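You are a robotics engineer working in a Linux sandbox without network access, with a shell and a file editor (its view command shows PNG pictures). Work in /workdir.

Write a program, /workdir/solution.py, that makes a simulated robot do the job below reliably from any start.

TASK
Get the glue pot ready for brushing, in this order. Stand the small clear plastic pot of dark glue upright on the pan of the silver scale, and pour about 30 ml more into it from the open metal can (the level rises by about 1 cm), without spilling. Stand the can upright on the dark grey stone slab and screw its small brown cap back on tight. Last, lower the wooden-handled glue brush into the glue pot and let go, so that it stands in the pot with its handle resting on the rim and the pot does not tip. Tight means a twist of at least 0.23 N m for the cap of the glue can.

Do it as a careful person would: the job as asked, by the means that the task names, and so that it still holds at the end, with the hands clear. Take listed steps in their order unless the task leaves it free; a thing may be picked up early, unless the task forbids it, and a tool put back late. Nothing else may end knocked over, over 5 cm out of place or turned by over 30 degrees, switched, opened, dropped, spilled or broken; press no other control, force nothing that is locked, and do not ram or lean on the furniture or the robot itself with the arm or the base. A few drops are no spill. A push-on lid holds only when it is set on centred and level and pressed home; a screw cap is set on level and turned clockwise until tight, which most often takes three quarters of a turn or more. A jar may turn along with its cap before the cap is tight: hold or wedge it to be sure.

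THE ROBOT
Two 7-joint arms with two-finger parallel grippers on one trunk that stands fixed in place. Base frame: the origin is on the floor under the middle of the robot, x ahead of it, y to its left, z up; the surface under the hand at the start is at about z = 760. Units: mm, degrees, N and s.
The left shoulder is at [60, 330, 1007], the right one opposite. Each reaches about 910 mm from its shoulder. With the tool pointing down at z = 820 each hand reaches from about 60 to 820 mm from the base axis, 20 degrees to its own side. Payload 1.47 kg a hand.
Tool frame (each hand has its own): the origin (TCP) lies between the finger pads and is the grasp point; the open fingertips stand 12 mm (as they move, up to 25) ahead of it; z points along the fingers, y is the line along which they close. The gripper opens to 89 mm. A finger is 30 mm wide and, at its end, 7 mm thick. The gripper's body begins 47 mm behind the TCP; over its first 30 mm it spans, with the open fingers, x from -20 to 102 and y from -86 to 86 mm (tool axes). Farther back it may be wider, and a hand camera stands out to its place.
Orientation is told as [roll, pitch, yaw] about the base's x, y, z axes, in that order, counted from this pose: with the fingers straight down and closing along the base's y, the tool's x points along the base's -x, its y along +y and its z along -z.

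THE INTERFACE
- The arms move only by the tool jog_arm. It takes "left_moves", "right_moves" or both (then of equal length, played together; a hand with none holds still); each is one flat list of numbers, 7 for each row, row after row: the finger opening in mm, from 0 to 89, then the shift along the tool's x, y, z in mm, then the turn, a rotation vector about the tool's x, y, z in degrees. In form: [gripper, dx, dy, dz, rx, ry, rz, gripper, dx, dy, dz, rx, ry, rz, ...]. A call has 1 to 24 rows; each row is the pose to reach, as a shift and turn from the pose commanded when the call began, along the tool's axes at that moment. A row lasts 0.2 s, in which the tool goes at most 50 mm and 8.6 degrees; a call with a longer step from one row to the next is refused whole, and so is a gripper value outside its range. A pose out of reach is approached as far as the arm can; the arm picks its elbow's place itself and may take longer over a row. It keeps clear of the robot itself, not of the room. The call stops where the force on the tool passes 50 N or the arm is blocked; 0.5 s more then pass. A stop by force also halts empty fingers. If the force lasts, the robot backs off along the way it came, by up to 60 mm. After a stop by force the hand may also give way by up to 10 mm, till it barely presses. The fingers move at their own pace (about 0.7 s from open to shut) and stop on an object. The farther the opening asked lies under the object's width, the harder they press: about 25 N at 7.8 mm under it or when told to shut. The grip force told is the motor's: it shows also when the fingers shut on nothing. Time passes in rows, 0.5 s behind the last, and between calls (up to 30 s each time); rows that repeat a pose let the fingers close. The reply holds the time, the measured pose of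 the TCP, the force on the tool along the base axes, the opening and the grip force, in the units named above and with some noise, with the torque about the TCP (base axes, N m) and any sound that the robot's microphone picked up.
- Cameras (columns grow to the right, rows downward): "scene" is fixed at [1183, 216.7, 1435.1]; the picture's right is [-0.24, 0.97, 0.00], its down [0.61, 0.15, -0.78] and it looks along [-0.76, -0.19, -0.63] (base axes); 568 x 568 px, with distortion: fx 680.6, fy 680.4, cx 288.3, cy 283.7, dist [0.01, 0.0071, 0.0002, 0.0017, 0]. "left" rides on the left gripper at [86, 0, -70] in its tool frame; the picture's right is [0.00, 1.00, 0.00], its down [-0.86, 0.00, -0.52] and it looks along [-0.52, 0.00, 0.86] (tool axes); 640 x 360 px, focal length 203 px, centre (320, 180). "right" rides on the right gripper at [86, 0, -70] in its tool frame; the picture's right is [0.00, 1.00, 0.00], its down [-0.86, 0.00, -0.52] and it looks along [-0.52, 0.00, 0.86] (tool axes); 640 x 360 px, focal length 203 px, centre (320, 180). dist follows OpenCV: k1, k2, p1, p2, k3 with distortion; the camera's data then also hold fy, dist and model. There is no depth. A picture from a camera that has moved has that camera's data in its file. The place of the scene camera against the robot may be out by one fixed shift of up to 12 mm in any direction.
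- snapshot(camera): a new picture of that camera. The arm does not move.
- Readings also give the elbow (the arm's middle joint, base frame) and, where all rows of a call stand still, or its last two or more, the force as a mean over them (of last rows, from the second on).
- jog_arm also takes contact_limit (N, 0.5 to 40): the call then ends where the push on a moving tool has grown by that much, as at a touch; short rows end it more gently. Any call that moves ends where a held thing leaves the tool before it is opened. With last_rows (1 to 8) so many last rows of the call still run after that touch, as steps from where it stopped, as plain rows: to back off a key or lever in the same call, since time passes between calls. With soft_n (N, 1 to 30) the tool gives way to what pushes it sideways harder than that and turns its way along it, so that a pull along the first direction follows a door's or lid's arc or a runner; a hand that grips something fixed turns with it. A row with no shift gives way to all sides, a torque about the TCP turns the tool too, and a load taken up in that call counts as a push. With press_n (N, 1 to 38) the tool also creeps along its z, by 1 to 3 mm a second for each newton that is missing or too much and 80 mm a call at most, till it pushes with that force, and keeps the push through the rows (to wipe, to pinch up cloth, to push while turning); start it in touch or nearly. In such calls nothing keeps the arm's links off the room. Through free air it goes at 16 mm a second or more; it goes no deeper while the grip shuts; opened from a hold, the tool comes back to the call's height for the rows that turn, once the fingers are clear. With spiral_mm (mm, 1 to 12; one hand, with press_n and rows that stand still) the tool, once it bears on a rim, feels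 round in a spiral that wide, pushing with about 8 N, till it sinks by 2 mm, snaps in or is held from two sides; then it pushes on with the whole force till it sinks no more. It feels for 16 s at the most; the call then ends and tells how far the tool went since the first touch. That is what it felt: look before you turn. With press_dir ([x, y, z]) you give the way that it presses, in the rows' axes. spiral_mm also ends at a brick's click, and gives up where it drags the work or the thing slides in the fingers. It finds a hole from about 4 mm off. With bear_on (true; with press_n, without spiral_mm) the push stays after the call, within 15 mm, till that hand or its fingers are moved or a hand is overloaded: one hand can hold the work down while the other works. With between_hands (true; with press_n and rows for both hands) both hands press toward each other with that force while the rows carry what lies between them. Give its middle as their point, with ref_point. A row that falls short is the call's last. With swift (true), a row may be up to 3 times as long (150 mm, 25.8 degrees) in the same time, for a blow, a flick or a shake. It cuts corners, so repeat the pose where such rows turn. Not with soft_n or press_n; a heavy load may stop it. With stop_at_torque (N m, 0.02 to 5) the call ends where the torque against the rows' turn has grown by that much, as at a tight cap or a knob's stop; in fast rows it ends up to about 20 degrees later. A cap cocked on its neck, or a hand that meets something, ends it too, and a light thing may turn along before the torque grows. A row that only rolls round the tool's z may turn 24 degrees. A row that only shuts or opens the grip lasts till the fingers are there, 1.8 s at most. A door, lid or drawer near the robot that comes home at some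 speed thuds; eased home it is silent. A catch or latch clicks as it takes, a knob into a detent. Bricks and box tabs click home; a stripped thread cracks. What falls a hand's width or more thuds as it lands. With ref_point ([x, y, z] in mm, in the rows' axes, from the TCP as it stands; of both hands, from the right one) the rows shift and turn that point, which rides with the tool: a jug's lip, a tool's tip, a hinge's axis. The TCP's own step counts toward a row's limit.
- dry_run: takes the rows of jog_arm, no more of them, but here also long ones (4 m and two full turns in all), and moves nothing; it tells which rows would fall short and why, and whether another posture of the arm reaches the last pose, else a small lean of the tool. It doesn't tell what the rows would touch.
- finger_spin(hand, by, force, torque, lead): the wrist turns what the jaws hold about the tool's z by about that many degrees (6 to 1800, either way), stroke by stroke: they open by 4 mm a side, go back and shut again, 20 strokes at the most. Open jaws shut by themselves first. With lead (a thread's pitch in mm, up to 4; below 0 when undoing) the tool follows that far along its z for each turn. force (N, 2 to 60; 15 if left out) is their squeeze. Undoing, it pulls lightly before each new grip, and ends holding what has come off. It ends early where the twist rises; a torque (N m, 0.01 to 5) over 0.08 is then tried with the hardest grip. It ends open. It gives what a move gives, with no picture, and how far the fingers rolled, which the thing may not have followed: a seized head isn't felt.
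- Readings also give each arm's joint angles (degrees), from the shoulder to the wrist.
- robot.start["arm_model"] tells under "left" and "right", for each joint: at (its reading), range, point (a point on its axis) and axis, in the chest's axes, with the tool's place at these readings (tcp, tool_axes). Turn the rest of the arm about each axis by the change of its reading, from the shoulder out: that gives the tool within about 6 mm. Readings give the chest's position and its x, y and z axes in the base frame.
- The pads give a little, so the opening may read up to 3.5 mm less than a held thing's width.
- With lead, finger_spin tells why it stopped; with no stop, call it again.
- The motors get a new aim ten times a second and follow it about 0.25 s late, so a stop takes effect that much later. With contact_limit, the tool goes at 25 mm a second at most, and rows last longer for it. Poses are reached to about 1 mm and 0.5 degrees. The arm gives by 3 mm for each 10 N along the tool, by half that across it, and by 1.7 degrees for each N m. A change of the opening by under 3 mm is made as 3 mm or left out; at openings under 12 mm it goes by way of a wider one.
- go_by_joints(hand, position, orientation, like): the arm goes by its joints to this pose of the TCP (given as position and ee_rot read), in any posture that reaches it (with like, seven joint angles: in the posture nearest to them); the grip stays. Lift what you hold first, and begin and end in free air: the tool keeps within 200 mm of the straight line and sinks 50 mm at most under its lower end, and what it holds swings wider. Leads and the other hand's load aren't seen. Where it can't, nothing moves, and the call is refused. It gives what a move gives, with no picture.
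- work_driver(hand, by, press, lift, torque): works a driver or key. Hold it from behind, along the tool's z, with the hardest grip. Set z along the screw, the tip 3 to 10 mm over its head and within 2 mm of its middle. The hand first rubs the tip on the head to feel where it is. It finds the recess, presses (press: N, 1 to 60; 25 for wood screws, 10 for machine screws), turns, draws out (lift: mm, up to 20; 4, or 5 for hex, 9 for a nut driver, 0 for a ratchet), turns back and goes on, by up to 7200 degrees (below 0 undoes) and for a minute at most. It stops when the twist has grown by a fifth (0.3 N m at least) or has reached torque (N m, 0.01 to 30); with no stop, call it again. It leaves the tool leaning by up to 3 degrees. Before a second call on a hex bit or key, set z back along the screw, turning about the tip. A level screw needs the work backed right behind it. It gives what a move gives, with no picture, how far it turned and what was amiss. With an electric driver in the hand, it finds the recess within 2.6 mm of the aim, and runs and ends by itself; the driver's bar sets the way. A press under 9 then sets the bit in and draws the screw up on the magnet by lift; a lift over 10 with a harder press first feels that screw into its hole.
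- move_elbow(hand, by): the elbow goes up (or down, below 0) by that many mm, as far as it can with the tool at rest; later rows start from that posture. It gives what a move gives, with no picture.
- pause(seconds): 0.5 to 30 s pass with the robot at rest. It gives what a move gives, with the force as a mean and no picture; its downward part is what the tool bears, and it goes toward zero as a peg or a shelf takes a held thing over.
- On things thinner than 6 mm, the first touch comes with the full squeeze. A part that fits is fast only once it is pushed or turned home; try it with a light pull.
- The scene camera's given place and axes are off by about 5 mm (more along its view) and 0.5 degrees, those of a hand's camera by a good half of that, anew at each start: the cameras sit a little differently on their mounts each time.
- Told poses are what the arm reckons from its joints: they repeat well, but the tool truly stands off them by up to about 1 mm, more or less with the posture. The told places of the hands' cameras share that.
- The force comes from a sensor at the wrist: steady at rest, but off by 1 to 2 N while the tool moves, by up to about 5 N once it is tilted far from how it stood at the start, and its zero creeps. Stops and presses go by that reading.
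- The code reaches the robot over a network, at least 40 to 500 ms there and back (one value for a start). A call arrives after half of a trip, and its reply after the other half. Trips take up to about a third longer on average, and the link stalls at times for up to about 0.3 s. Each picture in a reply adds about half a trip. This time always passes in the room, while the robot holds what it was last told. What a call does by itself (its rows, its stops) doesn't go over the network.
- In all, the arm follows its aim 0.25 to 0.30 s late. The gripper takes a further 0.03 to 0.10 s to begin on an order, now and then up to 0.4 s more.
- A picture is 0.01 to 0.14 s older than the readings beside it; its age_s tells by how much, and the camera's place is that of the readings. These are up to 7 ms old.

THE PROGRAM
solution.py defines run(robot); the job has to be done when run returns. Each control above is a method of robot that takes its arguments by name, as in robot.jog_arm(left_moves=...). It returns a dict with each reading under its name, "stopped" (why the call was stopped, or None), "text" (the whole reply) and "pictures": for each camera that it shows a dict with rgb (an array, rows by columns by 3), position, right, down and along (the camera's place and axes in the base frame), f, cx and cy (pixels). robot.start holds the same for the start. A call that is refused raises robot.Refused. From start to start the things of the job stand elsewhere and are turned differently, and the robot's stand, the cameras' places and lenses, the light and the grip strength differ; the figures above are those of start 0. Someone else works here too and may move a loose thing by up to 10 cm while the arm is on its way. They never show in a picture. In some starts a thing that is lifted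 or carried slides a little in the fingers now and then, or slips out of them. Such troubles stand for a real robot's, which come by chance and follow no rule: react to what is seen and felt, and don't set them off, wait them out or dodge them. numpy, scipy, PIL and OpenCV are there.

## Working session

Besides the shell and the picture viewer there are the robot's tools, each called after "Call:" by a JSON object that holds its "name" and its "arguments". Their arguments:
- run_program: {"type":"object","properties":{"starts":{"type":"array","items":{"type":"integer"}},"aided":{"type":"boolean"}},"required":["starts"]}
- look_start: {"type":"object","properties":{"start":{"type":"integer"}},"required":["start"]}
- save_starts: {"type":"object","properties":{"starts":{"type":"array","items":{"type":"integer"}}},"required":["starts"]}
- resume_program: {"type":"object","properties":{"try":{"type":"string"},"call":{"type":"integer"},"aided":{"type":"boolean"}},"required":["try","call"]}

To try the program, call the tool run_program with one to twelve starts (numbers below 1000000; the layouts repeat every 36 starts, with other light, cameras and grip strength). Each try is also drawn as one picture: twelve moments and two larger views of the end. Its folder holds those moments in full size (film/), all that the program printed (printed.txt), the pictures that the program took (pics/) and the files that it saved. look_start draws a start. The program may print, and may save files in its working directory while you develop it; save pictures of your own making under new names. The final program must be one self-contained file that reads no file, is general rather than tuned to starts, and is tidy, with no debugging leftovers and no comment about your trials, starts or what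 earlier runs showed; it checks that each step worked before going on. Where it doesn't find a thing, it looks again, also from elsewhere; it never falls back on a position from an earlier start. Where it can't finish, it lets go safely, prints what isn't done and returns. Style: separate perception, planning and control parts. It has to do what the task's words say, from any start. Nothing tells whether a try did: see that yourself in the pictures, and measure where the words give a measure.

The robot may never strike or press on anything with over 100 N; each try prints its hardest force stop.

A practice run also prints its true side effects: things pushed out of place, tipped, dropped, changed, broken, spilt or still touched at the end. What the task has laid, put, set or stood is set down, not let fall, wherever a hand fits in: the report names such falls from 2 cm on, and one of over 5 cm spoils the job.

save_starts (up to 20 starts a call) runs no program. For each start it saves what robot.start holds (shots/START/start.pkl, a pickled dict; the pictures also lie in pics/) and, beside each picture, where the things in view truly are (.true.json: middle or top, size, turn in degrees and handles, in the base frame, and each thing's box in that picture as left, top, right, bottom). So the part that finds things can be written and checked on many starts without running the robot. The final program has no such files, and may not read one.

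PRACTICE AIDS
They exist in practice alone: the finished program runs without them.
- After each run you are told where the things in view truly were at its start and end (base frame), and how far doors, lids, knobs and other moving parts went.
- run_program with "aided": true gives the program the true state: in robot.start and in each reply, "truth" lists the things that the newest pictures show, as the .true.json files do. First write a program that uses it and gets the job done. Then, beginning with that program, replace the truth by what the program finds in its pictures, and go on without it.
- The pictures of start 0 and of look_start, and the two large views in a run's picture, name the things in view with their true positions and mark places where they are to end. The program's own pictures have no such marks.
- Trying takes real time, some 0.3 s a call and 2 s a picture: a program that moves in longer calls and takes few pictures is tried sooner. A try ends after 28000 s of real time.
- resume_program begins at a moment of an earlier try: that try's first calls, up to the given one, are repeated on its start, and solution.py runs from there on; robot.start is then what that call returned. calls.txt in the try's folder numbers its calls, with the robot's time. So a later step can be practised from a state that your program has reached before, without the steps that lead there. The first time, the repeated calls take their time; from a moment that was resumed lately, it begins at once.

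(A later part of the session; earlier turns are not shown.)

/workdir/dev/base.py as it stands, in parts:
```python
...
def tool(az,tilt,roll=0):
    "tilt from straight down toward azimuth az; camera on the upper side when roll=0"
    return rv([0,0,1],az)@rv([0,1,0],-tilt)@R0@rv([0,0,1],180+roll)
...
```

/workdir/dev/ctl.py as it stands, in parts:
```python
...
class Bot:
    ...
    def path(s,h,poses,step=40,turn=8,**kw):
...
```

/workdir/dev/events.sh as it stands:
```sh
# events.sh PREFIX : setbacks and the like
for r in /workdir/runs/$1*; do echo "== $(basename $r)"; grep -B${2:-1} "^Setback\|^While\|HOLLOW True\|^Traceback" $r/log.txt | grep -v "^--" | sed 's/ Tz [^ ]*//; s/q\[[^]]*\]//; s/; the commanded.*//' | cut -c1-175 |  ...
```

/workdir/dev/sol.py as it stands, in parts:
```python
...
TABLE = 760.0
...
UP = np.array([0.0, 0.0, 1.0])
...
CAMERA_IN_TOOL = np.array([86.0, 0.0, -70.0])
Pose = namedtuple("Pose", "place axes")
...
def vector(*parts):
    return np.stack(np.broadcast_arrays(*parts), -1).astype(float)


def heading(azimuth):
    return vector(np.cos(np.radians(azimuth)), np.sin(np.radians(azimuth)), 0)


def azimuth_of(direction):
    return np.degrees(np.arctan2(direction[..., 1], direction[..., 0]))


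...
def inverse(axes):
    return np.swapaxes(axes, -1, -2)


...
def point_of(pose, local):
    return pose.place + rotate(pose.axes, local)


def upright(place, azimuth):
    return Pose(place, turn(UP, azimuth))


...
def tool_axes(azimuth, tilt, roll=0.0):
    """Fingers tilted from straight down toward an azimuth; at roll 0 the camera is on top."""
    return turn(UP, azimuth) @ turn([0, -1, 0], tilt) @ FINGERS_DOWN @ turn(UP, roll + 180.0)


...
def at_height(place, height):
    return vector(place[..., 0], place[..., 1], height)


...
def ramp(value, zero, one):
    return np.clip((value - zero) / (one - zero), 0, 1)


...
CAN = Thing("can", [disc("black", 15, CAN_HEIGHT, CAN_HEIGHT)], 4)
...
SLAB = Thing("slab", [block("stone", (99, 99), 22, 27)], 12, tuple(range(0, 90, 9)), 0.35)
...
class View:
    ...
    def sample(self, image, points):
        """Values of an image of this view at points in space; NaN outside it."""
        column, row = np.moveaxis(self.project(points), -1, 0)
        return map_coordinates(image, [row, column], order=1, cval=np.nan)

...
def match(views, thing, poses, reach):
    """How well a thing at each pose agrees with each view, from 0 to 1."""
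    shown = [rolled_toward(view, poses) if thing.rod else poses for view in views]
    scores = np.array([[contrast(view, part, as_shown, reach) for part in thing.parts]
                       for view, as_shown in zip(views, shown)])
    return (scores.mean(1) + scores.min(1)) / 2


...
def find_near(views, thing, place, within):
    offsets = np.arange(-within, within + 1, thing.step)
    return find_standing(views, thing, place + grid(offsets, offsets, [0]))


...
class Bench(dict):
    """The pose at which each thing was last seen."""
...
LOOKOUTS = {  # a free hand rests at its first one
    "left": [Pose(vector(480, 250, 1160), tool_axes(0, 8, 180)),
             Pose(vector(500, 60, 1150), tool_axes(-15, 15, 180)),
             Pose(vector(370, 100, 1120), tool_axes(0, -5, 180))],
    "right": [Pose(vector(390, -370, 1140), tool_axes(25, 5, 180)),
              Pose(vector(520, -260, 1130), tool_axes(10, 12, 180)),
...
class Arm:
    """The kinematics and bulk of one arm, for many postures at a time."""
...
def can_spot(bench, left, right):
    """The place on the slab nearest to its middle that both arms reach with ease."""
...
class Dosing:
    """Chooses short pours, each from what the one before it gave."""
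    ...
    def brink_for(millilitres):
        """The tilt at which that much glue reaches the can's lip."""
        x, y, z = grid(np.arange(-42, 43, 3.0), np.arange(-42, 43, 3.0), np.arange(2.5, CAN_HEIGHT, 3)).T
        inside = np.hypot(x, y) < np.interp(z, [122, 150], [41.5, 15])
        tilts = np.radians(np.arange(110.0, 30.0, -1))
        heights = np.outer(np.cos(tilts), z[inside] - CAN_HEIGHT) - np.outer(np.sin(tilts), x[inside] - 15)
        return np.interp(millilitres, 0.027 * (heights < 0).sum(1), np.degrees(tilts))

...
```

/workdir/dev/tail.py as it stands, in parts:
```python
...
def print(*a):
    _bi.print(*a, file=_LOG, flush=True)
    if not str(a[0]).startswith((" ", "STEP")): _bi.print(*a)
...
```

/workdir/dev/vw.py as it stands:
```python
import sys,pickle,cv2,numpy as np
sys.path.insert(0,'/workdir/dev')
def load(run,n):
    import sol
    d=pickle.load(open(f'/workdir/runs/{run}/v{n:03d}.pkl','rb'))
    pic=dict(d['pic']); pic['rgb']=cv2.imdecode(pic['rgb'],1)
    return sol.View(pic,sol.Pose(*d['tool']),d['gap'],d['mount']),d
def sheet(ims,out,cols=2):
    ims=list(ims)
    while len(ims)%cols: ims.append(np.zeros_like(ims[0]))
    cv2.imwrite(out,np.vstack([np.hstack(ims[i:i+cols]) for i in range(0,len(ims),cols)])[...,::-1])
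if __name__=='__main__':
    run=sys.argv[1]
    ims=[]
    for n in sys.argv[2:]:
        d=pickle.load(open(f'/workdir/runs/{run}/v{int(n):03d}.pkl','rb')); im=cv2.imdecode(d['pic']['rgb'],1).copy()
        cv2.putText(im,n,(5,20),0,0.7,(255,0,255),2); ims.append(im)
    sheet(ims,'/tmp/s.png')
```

View /tmp/s.png

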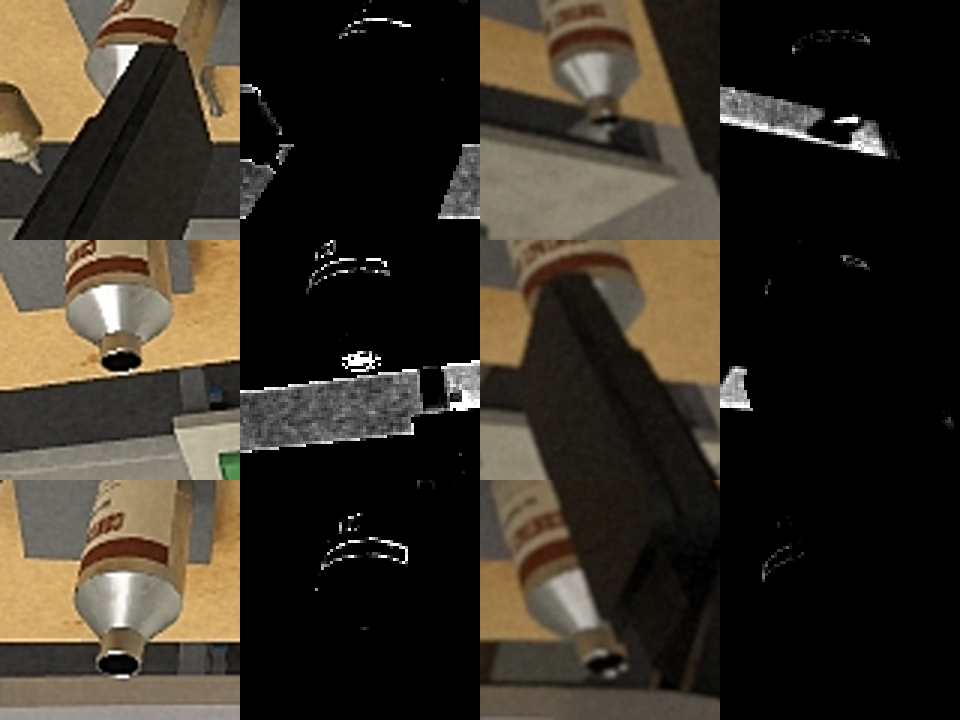

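```bash
cd /workdir; cat > dev/lk.py <<'EOF'
import sys,json,glob; sys.path.insert(0,'/workdir/dev')
import sol, numpy as np, pickle
from sol import *
from vw import *
v0,d=load('019_start10',127)
hidden=np.isnan(v0.cues['black'])
import cv2
hidden=cv2.dilate(hidden.astype(np.uint8),np.ones((13,13)))>0
camax=inverse(v0.tool.axes)@v0.axes.T
def quality(tool,pts):
    eye=point_of(tool,CAMERA_IN_TOOL); ax=(tool.axes@camax)
    q=(pts-eye)@ax; u=203*q[:,0]/q[:,2]+320; w=203*q[:,1]/q[:,2]+180
    ok=(q[:,2]>0)&(u>8)&(u<632)&(w>8)&(w<352)
    ok&=~hidden[np.clip(w,0,359).astype(int),np.clip(u,0,639).astype(int)]
    dist=np.linalg.norm(pts-eye,axis=1); el=(eye[2]-pts[:,2])/dist
    return ok*30*203/dist*el   # minor axis of the mouth in px
st=pickle.load(open('/workdir/shots/0/start.pkl','rb'))
chest=Pose(np.array(st['chest position']),np.transpose(st['chest axes']))
arms={s:Arm(st['arm_model'][s],chest) for s in ('left','right')}
spots=[];cans=[]
for s in range(36):
    T={}
    for f in glob.glob(f'/workdir/shots/{s}/**/*.true.json',recursive=True):
        dd=json.load(open(f))
        for x in (dd if isinstance(dd,list) else dd['things']): T[x['name']+('_top' if 'top' in x else '')]=x
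    b=Bench(); t=T['granite slab_top']; b[SLAB]=upright(at_height(np.array(t['top']),TABLE),t['yaw'])
    spots.append(can_spot(b,arms['left'],arms['right'])+166*UP); cans.append(np.array(T['refill can of glue']['centre'])+83*UP)
spots=np.array(spots); cans=np.array(cans)
print(spots.min(0),spots.max(0))
np.set_printoptions(linewidth=200)
def show(name,tool,side):
    w=tool.place-247*tool.axes[:,2]-arms[side].shoulder
    print(f'{name:8s} wrist {np.linalg.norm(w):.0f}',''.join(f'{q:3.0f}' for q in quality(tool,spots)),'| table',''.join(f'{q:3.0f}' for q in quality(tool,cans)[:16]))
for side in LOOKOUTS:
    for i,t in enumerate(LOOKOUTS[side]): show(f'{side}{i}',t,side)
for p,az,t in [((600,150,1150),-25,28),((620,120,1150),-25,32),((640,180,1140),-40,30),((660,200,1130),-50,25)]: show('L',Pose(vector(*p),tool_axes(az,t,180)),'left')
for p,az,t in [((600,-150,1150),25,28),((620,-170,1150),35,32),((640,-180,1140),40,30),((660,-200,1130),50,25)]: show('R',Pose(vector(*p),tool_axes(az,t,180)),'right')
EOF
python3 dev/lk.py
```

```text
[651.         -96.29773682 956.        ] [854.22622814  72.07819001 956.        ]
left0    wrist 560   0  6  6  6  6  6  6  6  6  6  0  0  0  0  0  6  6  6  9  0  6  0  7  5  0  6  0  5  6  6  6  6  0  6  6  8 | table   9  8  8 10  8  9  7  9  9  6  7  7  8  9 10 11
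left1    wrist 594   9  8  8  8  8  9  9  8  8  8  7  8  7  6  7  8  9  9 12  6  8  8  9  8  7  8  8  8  8  8  9  8  7  8  8 11 | table  16 13 15 17 14 16 13 16 16 10 11 12 14 15 15 18
left2    wrist 540   6  0  6  5  0  6  6  5  0  0  0  0  0  0  0  0  0  0  8  0  6  0  6  0  0  0  0  0  5  5  6  6  0  0  0  7 | table  12  0  0  0  0  0 10  0  0  8  0  0 11  0 10 13
right0   wrist 493   0  4  4  4  4  4  4  4  4  5  3  3  3  3  3  5  5  5  0  3  4  4  0  5  0  4  3  5  4  4  4  4  3  5  4  0 | table   8  0  0  6  0  0  0  7  0 10  7  0  0  0  0  6
right1   wrist 552   6  0  0  0  0  0  0  0  0  0  0  0  0  0  0  0  0  0  7  0  0  0  0  8  5  0  0  8  0  0  0  0  0  9  0  6 | table  14 12 14 11 15 12 16 13 11 19 12 12 17 13  8 11
right2   wrist 506   0  5  6  5  0  0  0  0  0  6  0  0  0  0  0  6  6  6  0  0  6  0  0  6  0  0  0  6  5  5  0  6  0  6  0  0 | table  13  0  0  0 13  0 12  0  0 13  9  9 14  0  0 10
L        wrist 580  11  8  8  9  9 10  9  9  9  8  8  9  8  8  9  8  9  8 14  7  8  9 10  7 10  9  9  7  9  9 10  8  8  8  9 13 | table  11 11 11 14 11 12  9 12 13  7  9 10  9 12 16 15
L        wrist 586  13 10 10 10 10 11 11 10 10  9  9 11  9  9 10  9 10 10 17  7 10 10 12  8 11 10 11  9 10 10 11 10 10  9 10 15 | table   0 13  0  0  0  0 11  0 15  8 10 11  0  0 18  0
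L        wrist 601  10  8  8  8  9  9  9  8  9  7  8  9  9  8  9  7  8  7 13  7  7  9  9  7 10  9  9  7  8  8  9  8  8  7  9 12 | table   9  9  8 11  8 10  7 10 11  6  7  8  7  9 14 12
L        wrist 638  10  8  7  8  8  8  8  8  8  7  8  9  9  8  9  6  7  7 12  7  7  9  9  6 10  8  9  6  8  8  8  7  8  6  8 11 | table   7  8  7  9  7  8  6  8  9  5  7  7  6  8 12 10
R        wrist 580  10 10 12 10 10 11 11 10 10 13  7  8  6  7  8 14 14 14 11  6 12  9 11 12  7 10  8 13 10 10 11 12  8 14 10 10 | table   0 19  0  0  0  0  0  0 16  0 19 18  0  0 12  0
R        wrist 580   9 10 12 10  9 11 11 10  9 13  7  8  6  7  7 14 14 14 10  6 12  9 11 13  6  9  8 13 10 10 10 12  8 14  9  9 | table   0 17  0  0  0  0  0  0 15  0 19 17  0  0 11 13
R        wrist 601   9 10 12 10  9 11 11 10  9 14  7  8  6  7  7 15 14 14  9  6 13  9 11 13  6  9  8 13 10 10 10 12  8 15  9  9 | table   0 16  0 13  0 15  0  0 14  0 19 17  0  0 10 12
R        wrist 638   8 10 11 10  9 10 10  9  9 13  7  7  6  7  7 14 13 13  8  6 12  8 10 13  6  9  8 13 10 10 10 11  7 14  9  8 | table  13 14 14 11 14 12 16 12 12  0 17 15  0 13  9 10
```

```bash
cd /workdir; cat > dev/blk.py <<'EOF'
import sys,re,glob,os; sys.path.insert(0,'/workdir/dev')
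import sol, numpy as np
from sol import *
from vw import *
old=[];new=[]
for r in sorted(glob.glob('/workdir/runs/019*'))+sorted(glob.glob('/workdir/runs/017*')):
    f=r+'/log.txt' if os.path.exists(r+'/log.txt') else r+'/printed.txt'
    run=os.path.basename(r); o=[];nn=[]
    for l in open(f):
        m=re.match(r'\s+v(\d+) n(\d) L(\d+) p\d+ can at',l)
        if not m: continue
        for n in range(int(m[1])-(int(m[2])>1),int(m[1])+1):
            try: v,d=load(run,n)
            except Exception: continue
            t=np.array(d['truth']['refill can of glue']['centre'],float)-83*UP
            a=find_near([v],CAN,t,8).score
            red, green, blue = np.moveaxis(v.rgb, -1, 0)
            tan = (red > 1.08 * green) & (red < 1.7 * green) & (green > 1.2 * blue) & (green > 60)
            table = np.median(v.rgb[tan], 0)
            red, light, blue = np.moveaxis(np.log(v.rgb / table), -1, 0)
            redness = red - light + 0.33 * (blue-red)
            c=ramp(light, -0.9, -1.7) * ramp(redness+0.3*np.minimum(light+1.7,0), 0.25, 0.15)
            c[np.isnan(v.cues['black'])]=np.nan; v.cues['black']=c
            b=find_near([v],CAN,t,8).score
            if a>0.1 and len(o)<14: o.append(a); nn.append(b)
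        if len(o)>=14: break
    print(run,' '.join(f'{a*100:.0f}/{b*100:.0f}' for a,b in zip(o,nn)))
EOF
python3 dev/blk.py
```

```text
019_start10 92/98 64/66 93/97 61/61 91/93 83/87 71/77 32/32 62/85 33/33 52/83 34/34 61/80 84/87
019_start11 87/87 80/83 79/88 90/94 96/97 93/94 99/99 73/77 41/68 61/68 53/71 40/67 56/64 70/74
019_start8 79/86 83/87 91/92 78/79 94/97 86/86 95/96 54/74 36/42 48/70 70/73 55/68 89/96 75/82
019_start9 89/91 70/81 85/91 90/94 95/96 95/96 95/95 90/92 89/91 93/95 93/96 81/82 67/86 51/64
017_start2 
017_start3 
017_start4 
017_start5 
017_start6 
017_start7 
```

```bash
cd /workdir; sed 's/ Tz [^ ]*//; s/q\[[^]]*\]//; s/; the commanded.*//' runs/019_start11/log.txt | awk '/STEP cap_can/{f=1} f' | grep -v "route\|scale at\|slab at\|glue pot at\| can at\|brush at\|go_ " | cut -c1-165 | head -130
```

```text
STEP cap_can real 675
   v104 n2 L760 p24890 cap at [ 531.5 -181.6  767.5] err [ 1.5 -1.6  0.5] true tilt 0 yaw 90.0 az 0 score 0.78
  108 t147 jog l [ 532.4 -176.9  900.5]  F[-1.   0.1 -1.2] gap 88.4/0.0   
  110 t149 jog l [ 528.9 -175.1 1049.8]  F[-1.   0.3 -1.3] gap 88.4/0.0   
   v109 n1 L760 p289 cap at [ 530.2 -180.5  767.5] err [ 0.2 -0.5  0.5] true tilt 0 yaw 90.0 az 0 score 1.00
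   v109 n1 L760 p441 side cap at [ 529.  -190.1  767.5] err [ -1.  -10.1   0.5] true tilt 0 yaw 90.0 az -87 score 0.45
   HOLLOW False
  112 t156 jog l [ 526.3 -179.8 1049.9]  F[ 1.4  0.  -0.8] gap 54.4/0.0   
   v113 n1 L760 p400 cap at [ 529.2 -179.4  767.5] err [-0.8  0.6  0.5] true tilt 0 yaw 90.0 az 0 score 1.00
  114 t157 jog l [ 524.9 -177.9  900.8]  F[ 1.   0.  -0.4] gap 54.4/0.0   
   v115 n1 L760 p400 cap at [ 529.5 -179.6  767.5] err [-0.5  0.4  0.5] true tilt 0 yaw 90.0 az 0 score 1.00
  116 t159 jog l [ 525.4 -177.3  836. ]  F[ 1.5  0.  -0.9] gap 54.4/0.1   
   v117 n1 L760 p400 cap at [ 530.  -180.3  767.5] err [-0.  -0.3  0.5] true tilt 0 yaw 90.0 az 0 score 1.00
  118 t160 jog l [ 525.8 -177.9  815.9]  F[ 0.8 -0.2 -0.7] gap 54.4/0.0   
  119 t161 jog l [ 525.8 -178.3  790.9]  F[ 1.6 -0.1 -0.6] gap 54.4/0.0 {'contact_limit': 5}  
  120 t163 jog l [ 525.9 -178.2  790.9]  F[ 1.5  0.  -0.6] gap 36.6/27.7   
  121 t164 jog l [ 526.2 -177.8  810.7]  F[ 1.6 -0.1 -1. ] gap 36.6/27.9   
  122 t165 jog l [ 526.2 -178.3  835.9]  F[ 1.4 -0.2 -0.4] gap 36.6/28.1   
  123 t170 jog l [551.5 222.6 836.5]  F[ 1.2 -0.1 -1.1] gap 2.2/3.2  stopped in row 21 (left hand): the held thing left the tool
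Setback: the cap has left the fingers.
  124 t172 jog l [551.4 222.9 836.7]  F[ 1.3 -0.3 -1.2] gap 55.1/0.0   
  125 t173 jog l [507.7 239.5 888.4]  F[ 1.1  0.2 -0.8] gap 55.1/0.2   
  126 t175 jog l [ 507.6  239.4 1049.9]  F[ 1.5 -0.4 -0.9] gap 55.1/0.0   
  127 t176 jog l [ 507.6  239.3 1049.7]  F[ 1.3 -0.2 -1. ] gap 88.8/0.1   
STEP cap_can real 752
   v134 n2 L760 p24888 cap at [568.4 240.9 767.5] err [ 4.4 -2.1  0.5] true tilt 180 yaw 124.0 az 0 score 0.70
  138 t195 jog l [566.1 244.8 899.9]  F[ 0.9 -0.3 -0.9] gap 88.8/0.0   
  140 t197 jog l [ 566.3  245.1 1050.7]  F[ 0.1  0.1 -1.4] gap 88.8/0.0   
   v139 n1 L760 p289 cap at [565.4 243.1 767.5] err [1.4 0.1 0.5] true tilt 180 yaw 124.0 az 0 score 0.99
   v139 n1 L760 p441 side cap at [555.9 244.1 767.5] err [-8.1  1.1  0.5] true tilt 180 yaw 124.0 az 4 score 0.43
   HOLLOW True
  143 t208 jog l [ 576.8  243.2 1049.5]  F[ 2.  -0.5 -0.7] gap 54.8/0.0   
   v144 n1 L760 p400 cap at [564.2 243.7 767.5] err [0.2 0.7 0.5] true tilt 180 yaw 124.0 az 0 score 0.98
  145 t210 jog l [574.7 244.2 897.2]  F[ 2.1 -0.8 -0.4] gap 54.8/0.0   
   v146 n1 L760 p400 cap at [564.7 243.  767.5] err [0.7 0.  0.5] true tilt 180 yaw 124.0 az 0 score 1.00
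  147 t211 jog l [575.7 242.8 832.5]  F[ 1.8 -0.3 -0.3] gap 54.8/0.1   
   v148 n1 L760 p400 cap at [564.6 242.3 767.5] err [ 0.6 -0.7  0.5] true tilt 180 yaw 124.0 az 0 score 0.97
  149 t212 jog l [555.1 241.8 813.1]  F[ 1.9 -0.7 -0.3] gap 54.8/0.1   
  150 t214 jog l [555.2 241.8 787.8]  F[ 2.1 -0.6 -0.2] gap 54.8/0.1 {'contact_limit': 5}  
  151 t215 jog l [555.  241.8 787.8]  F[ 2.1 -0.6 -0.1] gap 36.3/27.6   
  152 t216 jog l [555.  242.1 797.1]  F[ 2.3 -0.8 -0.4] gap 36.3/27.9   
  153 t217 jog l [556.2 242.9 836. ]  F[ 2.5 -0.7 -0.5] gap 36.3/27.8   
  154 t221 jog l [453.4  59.6 836.1]  F[-0.2 -0.7 -0.6] gap 35.9/27.7   
  155 t222 jog l [453.9  58.6 803. ]  F[-0.3 -1.  -0.7] gap 35.9/28.1   
  156 t223 jog l [454.   59.5 791. ]  F[-0.5 -0.6 -0.1] gap 35.9/28.2 {'contact_limit': 3}  
  157 t224 jog l [454.   59.3 791.1]  F[ 0.  -0.6 -0.4] gap 55.1/0.0   
  158 t226 jog l [485.9  45.8 852.1]  F[-0.4 -0.8 -0.4] gap 55.1/0.0   
  159 t228 jog l [ 464.1   60.1 1051. ]  F[-0.3 -0.2 -0.3] gap 55.1/0.0   
  160 t229 jog l [ 463.9   59.8 1051. ]  F[-0.2 -0.7 -0.1] gap 88.8/0.1   
STEP cap_can real 836
   v167 n2 L760 p24887 cap at [415.1  81.3 767.5] err [ 1.1 -0.7  0.5] true tilt 180 yaw 95.0 az 0 score 0.68
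  171 t248 jog l [415.2  85.3 900.3]  F[-0.7 -0.2 -1.1] gap 88.8/0.0   
  173 t249 jog l [ 415.    85.1 1049.8]  F[-0.7 -0.7 -1. ] gap 88.8/0.1   
   v172 n1 L760 p289 cap at [414.8  82.  767.5] err [0.8 0.  0.5] true tilt 180 yaw 95.0 az 0 score 1.00
   v172 n1 L760 p441 side cap at [406.5  77.3 767.5] err [-7.5 -4.7  0.5] true tilt 180 yaw 95.0 az 15 score 0.44
   HOLLOW True
  176 t257 jog l [ 415.3   71.  1049.8]  F[-0.9 -0.4 -0.8] gap 54.8/0.0   
   v177 n1 L760 p400 cap at [414.9  82.1 767.5] err [0.9 0.1 0.5] true tilt 180 yaw 95.0 az 0 score 1.00
  178 t259 jog l [415.3  70.5 896.8]  F[-0.9 -0.4 -1.2] gap 54.8/0.0   
   v179 n1 L760 p400 cap at [414.4  81.9 767.5] err [ 0.4 -0.1  0.5] true tilt 180 yaw 95.0 az 0 score 1.00
  180 t260 jog l [414.4  69.9 831.7]  F[-1.  -0.7 -1. ] gap 54.8/0.0   
   v181 n1 L760 p400 cap at [414.2  81.3 767.5] err [ 0.2 -0.7  0.5] true tilt 180 yaw 95.0 az 0 score 0.97
  182 t261 jog l [414.3  88.9 812.2]  F[-0.8 -0.7 -1.2] gap 54.8/0.0   
  183 t263 jog l [414.9  89.4 786.8]  F[-0.7 -0.2 -0.7] gap 54.8/0.0 {'contact_limit': 5}  
  184 t264 jog l [414.7  89.4 786.7]  F[-0.7 -0.2 -0.7] gap 36.3/27.9   
  185 t265 jog l [414.5  89.2 796.6]  F[-0.9 -0.7 -1.2] gap 36.3/28.5   
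  186 t266 jog l [415.3  89.7 836.4]  F[-0.8 -0.5 -1. ] gap 36.3/28.3   
  187 t270 jog l [447.5  57.6 836.7]  F[-0.7 -1.1 -0.2] gap 36.3/27.7   
  188 t272 jog l [447.3  57.  802.3]  F[-0.3 -1.2  0. ] gap 36.3/27.9   
  189 t273 jog l [447.5  56.6 790.9]  F[-0.2 -1.2  0. ] gap 36.3/28.3 {'contact_limit': 3}  
  190 t274 jog l [447.5  56.7 790.9]  F[-0.2 -1.   0. ] gap 55.1/0.0   
  191 t275 jog l [478.4  41.8 851.5]  F[-0.2 -0.8  0. ] gap 55.1/0.0   
  192 t277 jog l [ 460.4   54.8 1049.6]  F[-0.2 -0.6  0. ] gap 55.1/0.1   
  193 t278 jog l [ 460.1   54.3 1050.3]  F[ 0.  -1.   0.1] gap 88.8/0.0   
STEP cap_can real 918
   v200 n2 L760 p24889 cap at [430.1  59.8 767.5] err [  0.1  -4.2 -11.5] true tilt 90 yaw -117.0 az 0 score 0.38
   v200 n4 L760 p24889 cap at [427.8  74.  767.5] err [ -2.2  10.  -11.5] true tilt 90 yaw -117.0 az 0 score 0.51
  204 t298 jog l [428.4  78.4 900.1]  F[-0.6 -1.1 -1.1] gap 88.8/0.0   
  206 t301 jog l [ 428.5   78.8 1050.4]  F[-0.6 -0.6 -0.9] gap 88.8/0.0   
   v205 n1 L760 p289 cap at [422.8  66.8 767.5] err [ -7.2   2.8 -11.5] true tilt 90 yaw -117.0 az 0 score 0.47
   v205 n1 L760 p441 side cap at [429.9  64.4 767.5] err [ -0.1   0.4 -11.5] true tilt 90 yaw -117.0 az -26 score 0.99
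  209 t310 jog r [ 436.4   61.4 1050. ]  F[-0.9 -0.1  1.3] gap 54.8/0.1   
   v210 n1 L760 p625 side cap at [430.8  62.9 767.5] err [  0.8  -1.1 -11.5] true tilt 90 yaw -117.0 az -26 score 0.96
  211 t312 jog r [437.4  59.5 897. ]  F[-0.9  0.4  1.6] gap 54.8/0.0   
   v212 n1 L760 p625 side cap at [430.4  63.4 767.5] err [  0.4  -0.6 -11.5] true tilt 90 yaw -117.0 az -26 score 1.00
  213 t313 jog r [437.1  60.7 841.6]  F[-0.9 -0.1  1.6] gap 54.8/0.0   
   v214 n1 L760 p625 side cap at [430.9  63.1 767.5] err [  0.9  -0.9 -11.5] true tilt 90 yaw -117.0 az -28 score 0.99
  215 t314 jog r [415.1  71.3 827.3]  F[-1.2  0.1  1.7] gap 54.8/0.0   
  216 t316 jog r [414.   71.6 787.2]  F[-0.8  0.1  1.6] gap 54.8/0.2 {'contact_limit': 5}  
  217 t318 jog r [414.8  71.5 787. ]  F[-0.9  0.   1.3] gap 36.6/27.9   
  218 t319 jog r [414.8  70.7 796.9]  F[-0.9  0.2  1.5] gap 36.6/27.6   
  219 t320 jog r [413.5  72.7 835.2]  F[-0.9  0.1  1.6] gap 36.6/0.0   
  220 t321 jog r [414.3  72.1 835.3]  F[-0.9 -0.1  1.7] gap 0.0/20.2  stopped in row 1 (right hand): the held thing left the tool
Setback: the cap has left the fingers.
  221 t322 jog r [414.   71.7 835.4]  F[-0.7  0.2  1.5] gap 55.1/0.0   
  222 t324 jog r [360.   97.3 871.6]  F[-1.2  0.   1.7] gap 55.1/0.1   
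  223 t325 jog r [ 359.8   97.6 1050.4]  F[-1.   0.2  1.7] gap 55.1/0.1   
  224 t327 jog r [ 359.9   97.6 1050.2]  F[-1.   0.1  1.5] gap 88.8/0.1   
STEP cap_can real 1008
   v231 n2 L760 p24890 cap at [484.3  55.8 767.5] err [ 2.3 -3.2  0.5] true tilt 180 yaw -160.0 az 0 score 0.64
  235 t347 jog l [484.5  60.4 899.8]  F[-0.7 -0.5 -0.8] gap 88.8/0.0   
  237 t349 jog l [ 484.7   60.5 1050. ]  F[-0.4 -0.9 -1.1] gap 88.8/0.1   
   v236 n1 L760 p289 cap at [482.5  58.8 767.5] err [ 0.5 -0.2  0.5] true tilt 180 yaw -160.0 az 0 score 1.00
   v236 n1 L760 p441 side cap at [488.6  51.6 767.5] err [ 6.6 -7.4  0.5] true tilt 180 yaw -160.0 az -52 score 0.47
   HOLLOW True
  240 t357 jog l [ 482.6   48.2 1049.8]  F[-1.  -0.8 -0.6] gap 54.8/0.1   
   v241 n1 L760 p400 cap at [483.2  59.2 767.5] err [1.2 0.2 0.5] true tilt 180 yaw -160.0 az 0 score 0.99
  242 t358 jog l [482.5  48.2 896.4]  F[-1.2 -0.8 -1.2] gap 54.8/0.0   
   v243 n1 L760 p400 cap at [482.   58.9 767.5] err [ 0.  -0.1  0.5] true tilt 180 yaw -160.0 az 0 score 0.99
  244 t360 jog l [482.   48.2 832.4]  F[-0.9 -0.2 -0.7] gap 54.8/0.1   
   v245 n1 L760 p400 cap at [482.1  58.2 767.5] err [ 0.1 -0.8  0.5] true tilt 180 yaw -160.0 az 0 score 0.94
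  246 t361 jog l [482.8  67.9 811.9]  F[-0.8 -0.8 -0.8] gap 54.8/0.1   
  247 t362 jog l [483.   67.7 786.9]  F[-1.  -0.2 -0.6] gap 54.8/0.2 {'contact_limit': 5}  
  248 t364 jog l [483.1  67.8 787. ]  F[-1.  -0.3 -0.7] gap 36.6/27.2   
  249 t365 jog l [482.6  67.5 797.3]  F[-1.  -0.9 -1. ] gap 36.6/27.8   
  250 t366 jog l [483.6  68.2 841.1]  F[-1.2 -0.7 -0.4] gap 36.6/27.7   
  251 t370 jog l [465.1  71.1 840.6]  F[ 0.5 -0.9  0.3] gap 36.6/27.5   
  252 t372 jog l [465.4  70.4 802.2]  F[ 0.4 -1.   0.3] gap 36.6/27.6   
  253 t373 jog l [465.7  71.  790.5]  F[ 0.4 -0.7  0.5] gap 36.6/27.5 {'contact_limit': 3}  
  254 t374 jog l [465.6  70.9 790.5]  F[ 0.3 -0.6  0.7] gap 54.8/0.0   
  255 t375 jog l [489.7  45.6 850.5]  F[ 0.3 -0.7  0.5] gap 54.8/0.1   
  256 t377 jog l [ 466.1   60.8 1049.7]  F[ 0.7 -0.5  0.5] gap 54.8/0.1   
  257 t378 jog l [ 465.9   61.1 1050.5]  F[ 0.1 -0.5  0.2] gap 88.8/0.0   
STEP cap_can real 1123
   v268 n2 L760 p24888 cap at [446.1  76.6 767.5] err [  0.1  -3.4 -10.5] true tilt 90 yaw -137.0 az 0 score 0.42
   v268 n4 L760 p24888 cap at [448.   88.1 767.5] err [  2.    8.1 -10.5] true tilt 90 yaw -137.0 az 0 score 0.61
  272 t407 jog l [448.3  92.1 901. ]  F[-0.6 -0.7 -0.6] gap 88.8/0.1   
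  274 t408 jog l [ 448.1   92.9 1049.7]  F[-0.7 -0.8 -0.8] gap 88.8/0.0   
   v273 n1 L760 p289 cap at [451.6  75.  767.5] err [  5.6  -5.  -10.5] true tilt 90 yaw -137.0 az 0 score 0.50
   v273 n1 L760 p441 side cap at [446.7  80.1 767.5] err [  0.7   0.1 -10.5] true tilt 90 yaw -137.0 az -47 score 0.99
```

```bash
cd /workdir; for r in runs/01[3-9]*; do f=$r/log.txt; [ -f $f ] || f=$r/printed.txt; echo -n "$(basename $r): "; grep "WEIGHT\|POUR" $f | sed 's/np.float64//; s/\(\.[0-9]\)[0-9]*/\1/g; s/ POUR//; s/ brink [0-9.]*$//; s/ az [-0-9.]*//' | tr -s ' ' | tr '\n' ' '; echo; done; ls runs
```

```text
013_start14: 
014_start14: 
015_start0:  WEIGHT ((4.2), np.float64(30.3))  WEIGHT ((4.2), np.float64(29.9))  WEIGHT ((3.8), np.float64(28.0)) 
016_start1:  WEIGHT 3.9  ((91.0), 4, 1)  ((94.3), 4, 12)  ((94.6), 4, 13)  ((93.2), 3, 4) 
016_start15:  WEIGHT 3.9  ((91.4), 4, 1)  ((94.6), 4, 10)  ((95.7), 4, 13)  ((94.6), 4, 6) 
017_start2:  WEIGHT 3.8  ((91.7), 4, 1)  ((94.9), 4, 10)  ((96.0), 4, 13)  ((94.9), 4, 6) 
017_start3:  WEIGHT 4.4  ((88.0), 4, 1)  ((91.2), 4, 13)  ((91.2), 4, 9)  ((91.4), 4, 9) 
017_start4:  WEIGHT 4.3  ((89.8), 4, 3)  ((92.5), 6, 16)  ((93.4), 4, 14) 
017_start5:  WEIGHT 4.6  ((87.1), 4, 0)  ((90.6), 4, 12)  ((91.1), 4, 11)  ((90.8), 4, 7) 
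017_start6:  WEIGHT 4.2  ((90.0), 4, 4)  ((92.5), 6, 17)  ((92.7), 4, 12) 
017_start7:  WEIGHT 5.6  ((81.5), 4, 0)  ((85.0), 4, 0)  ((88.5), 4, 0)  ((92.0), 4, 8)  ((93.5), 5, 16)  ((92.5), 4, 5) 
018_start6: 
019_start10:  WEIGHT 3.8  ((88.5), 4, 0)  ((92.0), 4, 1)  ((95.2), 4, 12)  ((95.5), 4, 10)  ((95.5), 4, 8) 
019_start11:  WEIGHT 3.6  ((88.5), 4, 0)  ((92.0), 4, 2)  ((95.0), 6, 13)  ((95.7), 4, 12)  ((94.6), 2, 4) 
019_start8:  WEIGHT 4.1  ((88.5), 4, 0)  ((92.0), 4, 2)  ((95.0), 6, 15)  ((95.1), 4, 10)  ((94.4), 2, 3) 
019_start9:  WEIGHT 3.9  ((88.5), 4, 0)  ((92.0), 4, 0)  ((95.5), 4, -10)  ((101.4), 4, 19)  ((100.3), 5, 21) 
003_start0
004_start0
005_start0
006_start0
007_start0
007_start1
008_start0
009_start0
010_start0
011_start0
012_start0
013_start14
014_start14
015_start0
016_start1
016_start15
017_start2
017_start3
017_start4
017_start5
017_start6
017_start7
018_start6
019_start10
019_start11
019_start8
019_start9
```

```bash
cd /workdir; python3 - <<'EOF'
import sys; sys.path.insert(0,'/workdir/dev')
import sol, numpy as np, cv2
from sol import *
from vw import *
ims=[]
for n in (84,105):
    v,d=load('019_start9',n)
    t=np.array(d['truth']['glue pot']['centre'],float); p=t-31*UP; print(p, d['truth'].get('glue pot_top'))
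    # rectify on the vertical plane through the pot's axis, facing the camera
    to=v.place-p; to[2]=0; D=np.linalg.norm(to); to/=D; side=np.cross(UP,to); print('eye',D,v.place[2]-p[2])
    a,h=np.meshgrid(np.arange(-50,50,1/6),np.arange(110,-40,-1/6))
    pts=p+a[...,None]*side+h[...,None]*UP
    im=np.dstack([np.nan_to_num(v.sample(v.rgb[...,k],pts)) for k in range(3)]).clip(0,255).astype(np.uint8).copy()
    for z in range(-30,110,10):
        y=int((110-z)*6); cv2.line(im,(0,y),(25,y),(255,0,255),1); cv2.putText(im,str(z),(28,y+4),0,0.45,(255,0,255),1); cv2.line(im,(295,y),(305,y),(0,255,255),1)
    ims.append(im)
sheet(ims,'/tmp/s.png',2)
EOF
```

```text
[654. 162. 778.] {'name': 'glue pot', 'top': [654.0, 162.0, 782.0], 'size': [47.0, 47.0], 'yaw': -109.0}
eye 250.7287060654021 159.21836338776825
[654. 162. 778.] {'name': 'glue pot', 'top': [654.0, 162.0, 782.0], 'size': [47.0, 47.0], 'yaw': -109.0}
eye 250.65800584615474 159.3689889205324
```

View /tmp/s.png

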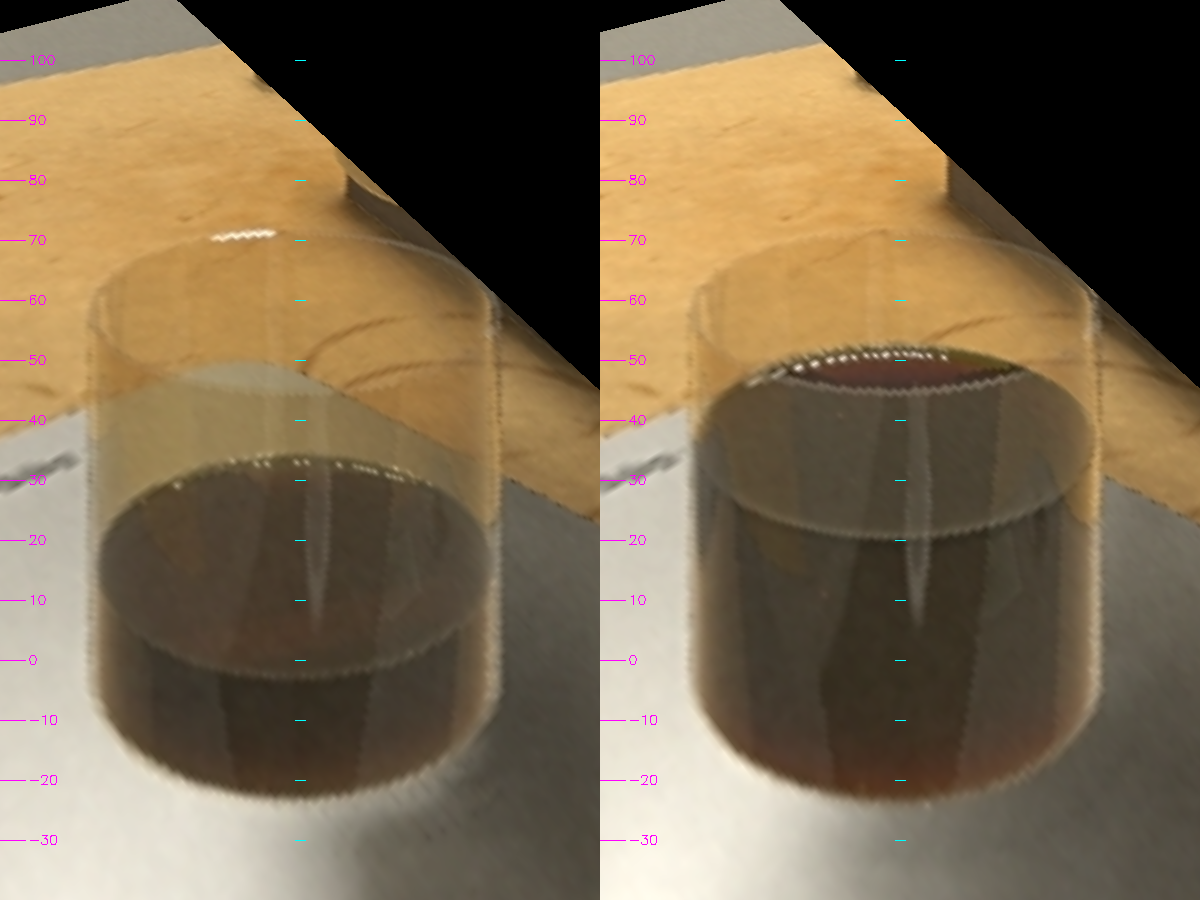

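```bash
cd /workdir; cat > dev/level.py <<'EOF'
import sys,re,glob,os; sys.path.insert(0,'/workdir/dev')
import sol, numpy as np, cv2
from sol import *
from vw import *
def level(v,p,r=32.3):
    to=v.place-p; az0=azimuth_of(to)
    L=np.log(v.rgb.mean(-1)); hs=np.arange(8,50,0.1)
    out=[]
    for off,sign in ((0,1),(180,1)):
        az=az0+off+np.arange(-40,41,2.0)
        ring=p+r*heading(az)
        prof=np.nanmedian(v.sample(L,ring[None]+hs[:,None,None]*UP),1)
        k=14; d=np.r_[np.zeros(k),prof[2*k:]-prof[:-2*k],np.zeros(k)]
        out.append((hs,d))
    return out
if __name__=='__main__':
  for r in sorted(sum((glob.glob(f'/workdir/runs/{a}*') for a in sys.argv[1:]),[])):
    f=r+'/log.txt' if os.path.exists(r+'/log.txt') else r+'/printed.txt'
    run=os.path.basename(r)
    D=[(int(m[1]),int(m[2])) for m in (re.match(r'\s+v(\d+) DISPLAY (-?\d+)',l) for l in open(f)) if m]
    if len(D)<3: continue
    if run=='019_start9': D=[(91,-28),(105,58)]
    else: D=[D[1],D[-1]]
    res=[]
    for n,g in D:
        v,d=load(run,n); p=np.array(d['truth']['glue pot']['centre'],float)-31*UP
        (hs,dn),(_,df)=level(v,p)
        hf=hs[np.nanargmax(df)]
        w=np.abs(hs-hf)<5; hn=hs[w][np.nanargmax(dn[w])]
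        res.append((hn,hf))
    res=np.array(res); dg=D[1][1]-D[0][1]
    print(run,dg,'g',res.round(1).tolist(),'rise',(res[1]-res[0]).round(1),'g/mm',(dg/(res[1]-res[0])).round(2))
EOF
python3 dev/level.py 016 017 019 2>/dev/null
```

```text
016_start1 30 g [[19.2, 19.9], [27.8, 27.8]] rise [8.6 7.9] g/mm [3.49 3.8 ]
016_start15 30 g [[18.1, 18.7], [25.6, 26.6]] rise [7.5 7.9] g/mm [4.  3.8]
017_start2 30 g [[18.9, 20.1], [26.7, 27.9]] rise [7.8 7.8] g/mm [3.85 3.85]
017_start3 32 g [[22.7, 22.9], [30.2, 31.3]] rise [7.5 8.4] g/mm [4.27 3.81]
017_start4 33 g [[19.6, 20.0], [27.6, 28.7]] rise [8.  8.7] g/mm [4.13 3.79]
017_start5 30 g [[21.1, 22.6], [28.1, 30.5]] rise [7.  7.9] g/mm [4.29 3.8 ]
017_start6 33 g [[20.2, 20.2], [28.6, 29.0]] rise [8.4 8.8] g/mm [3.93 3.75]
017_start7 29 g [[17.1, 17.3], [24.1, 25.0]] rise [7.  7.7] g/mm [4.14 3.77]
019_start10 31 g [[20.0, 20.3], [27.5, 28.3]] rise [7.5 8. ] g/mm [4.13 3.88]
019_start11 31 g [[20.9, 21.1], [28.0, 30.0]] rise [7.1 8.9] g/mm [4.37 3.48]
019_start8 30 g [[21.4, 21.9], [27.7, 28.4]] rise [6.3 6.5] g/mm [4.76 4.62]
019_start9 86 g [[17.0, 17.5], [37.3, 39.2]] rise [20.3 21.7] g/mm [4.24 3.96]
```

```bash
cd /workdir; python3 - <<'EOF'
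import sys; sys.path.insert(0,'/workdir/dev')
from sol import *
for ml in range(40,700,30): print(ml, round(float(Dosing.brink_for(ml)),1), end=' | ')
EOF
```

```text
40 100.8 | 70 97.8 | 100 95.7 | 130 93.7 | 160 92.0 | 190 90.6 | 220 88.4 | 250 86.8 | 280 85.2 | 310 83.6 | 340 82.1 | 370 80.5 | 400 79.0 | 430 77.4 | 460 75.8 | 490 74.2 | 520 72.4 | 550 70.5 | 580 68.2 | 610 65.3 | 640 61.5 | 670 56.2 | 
```

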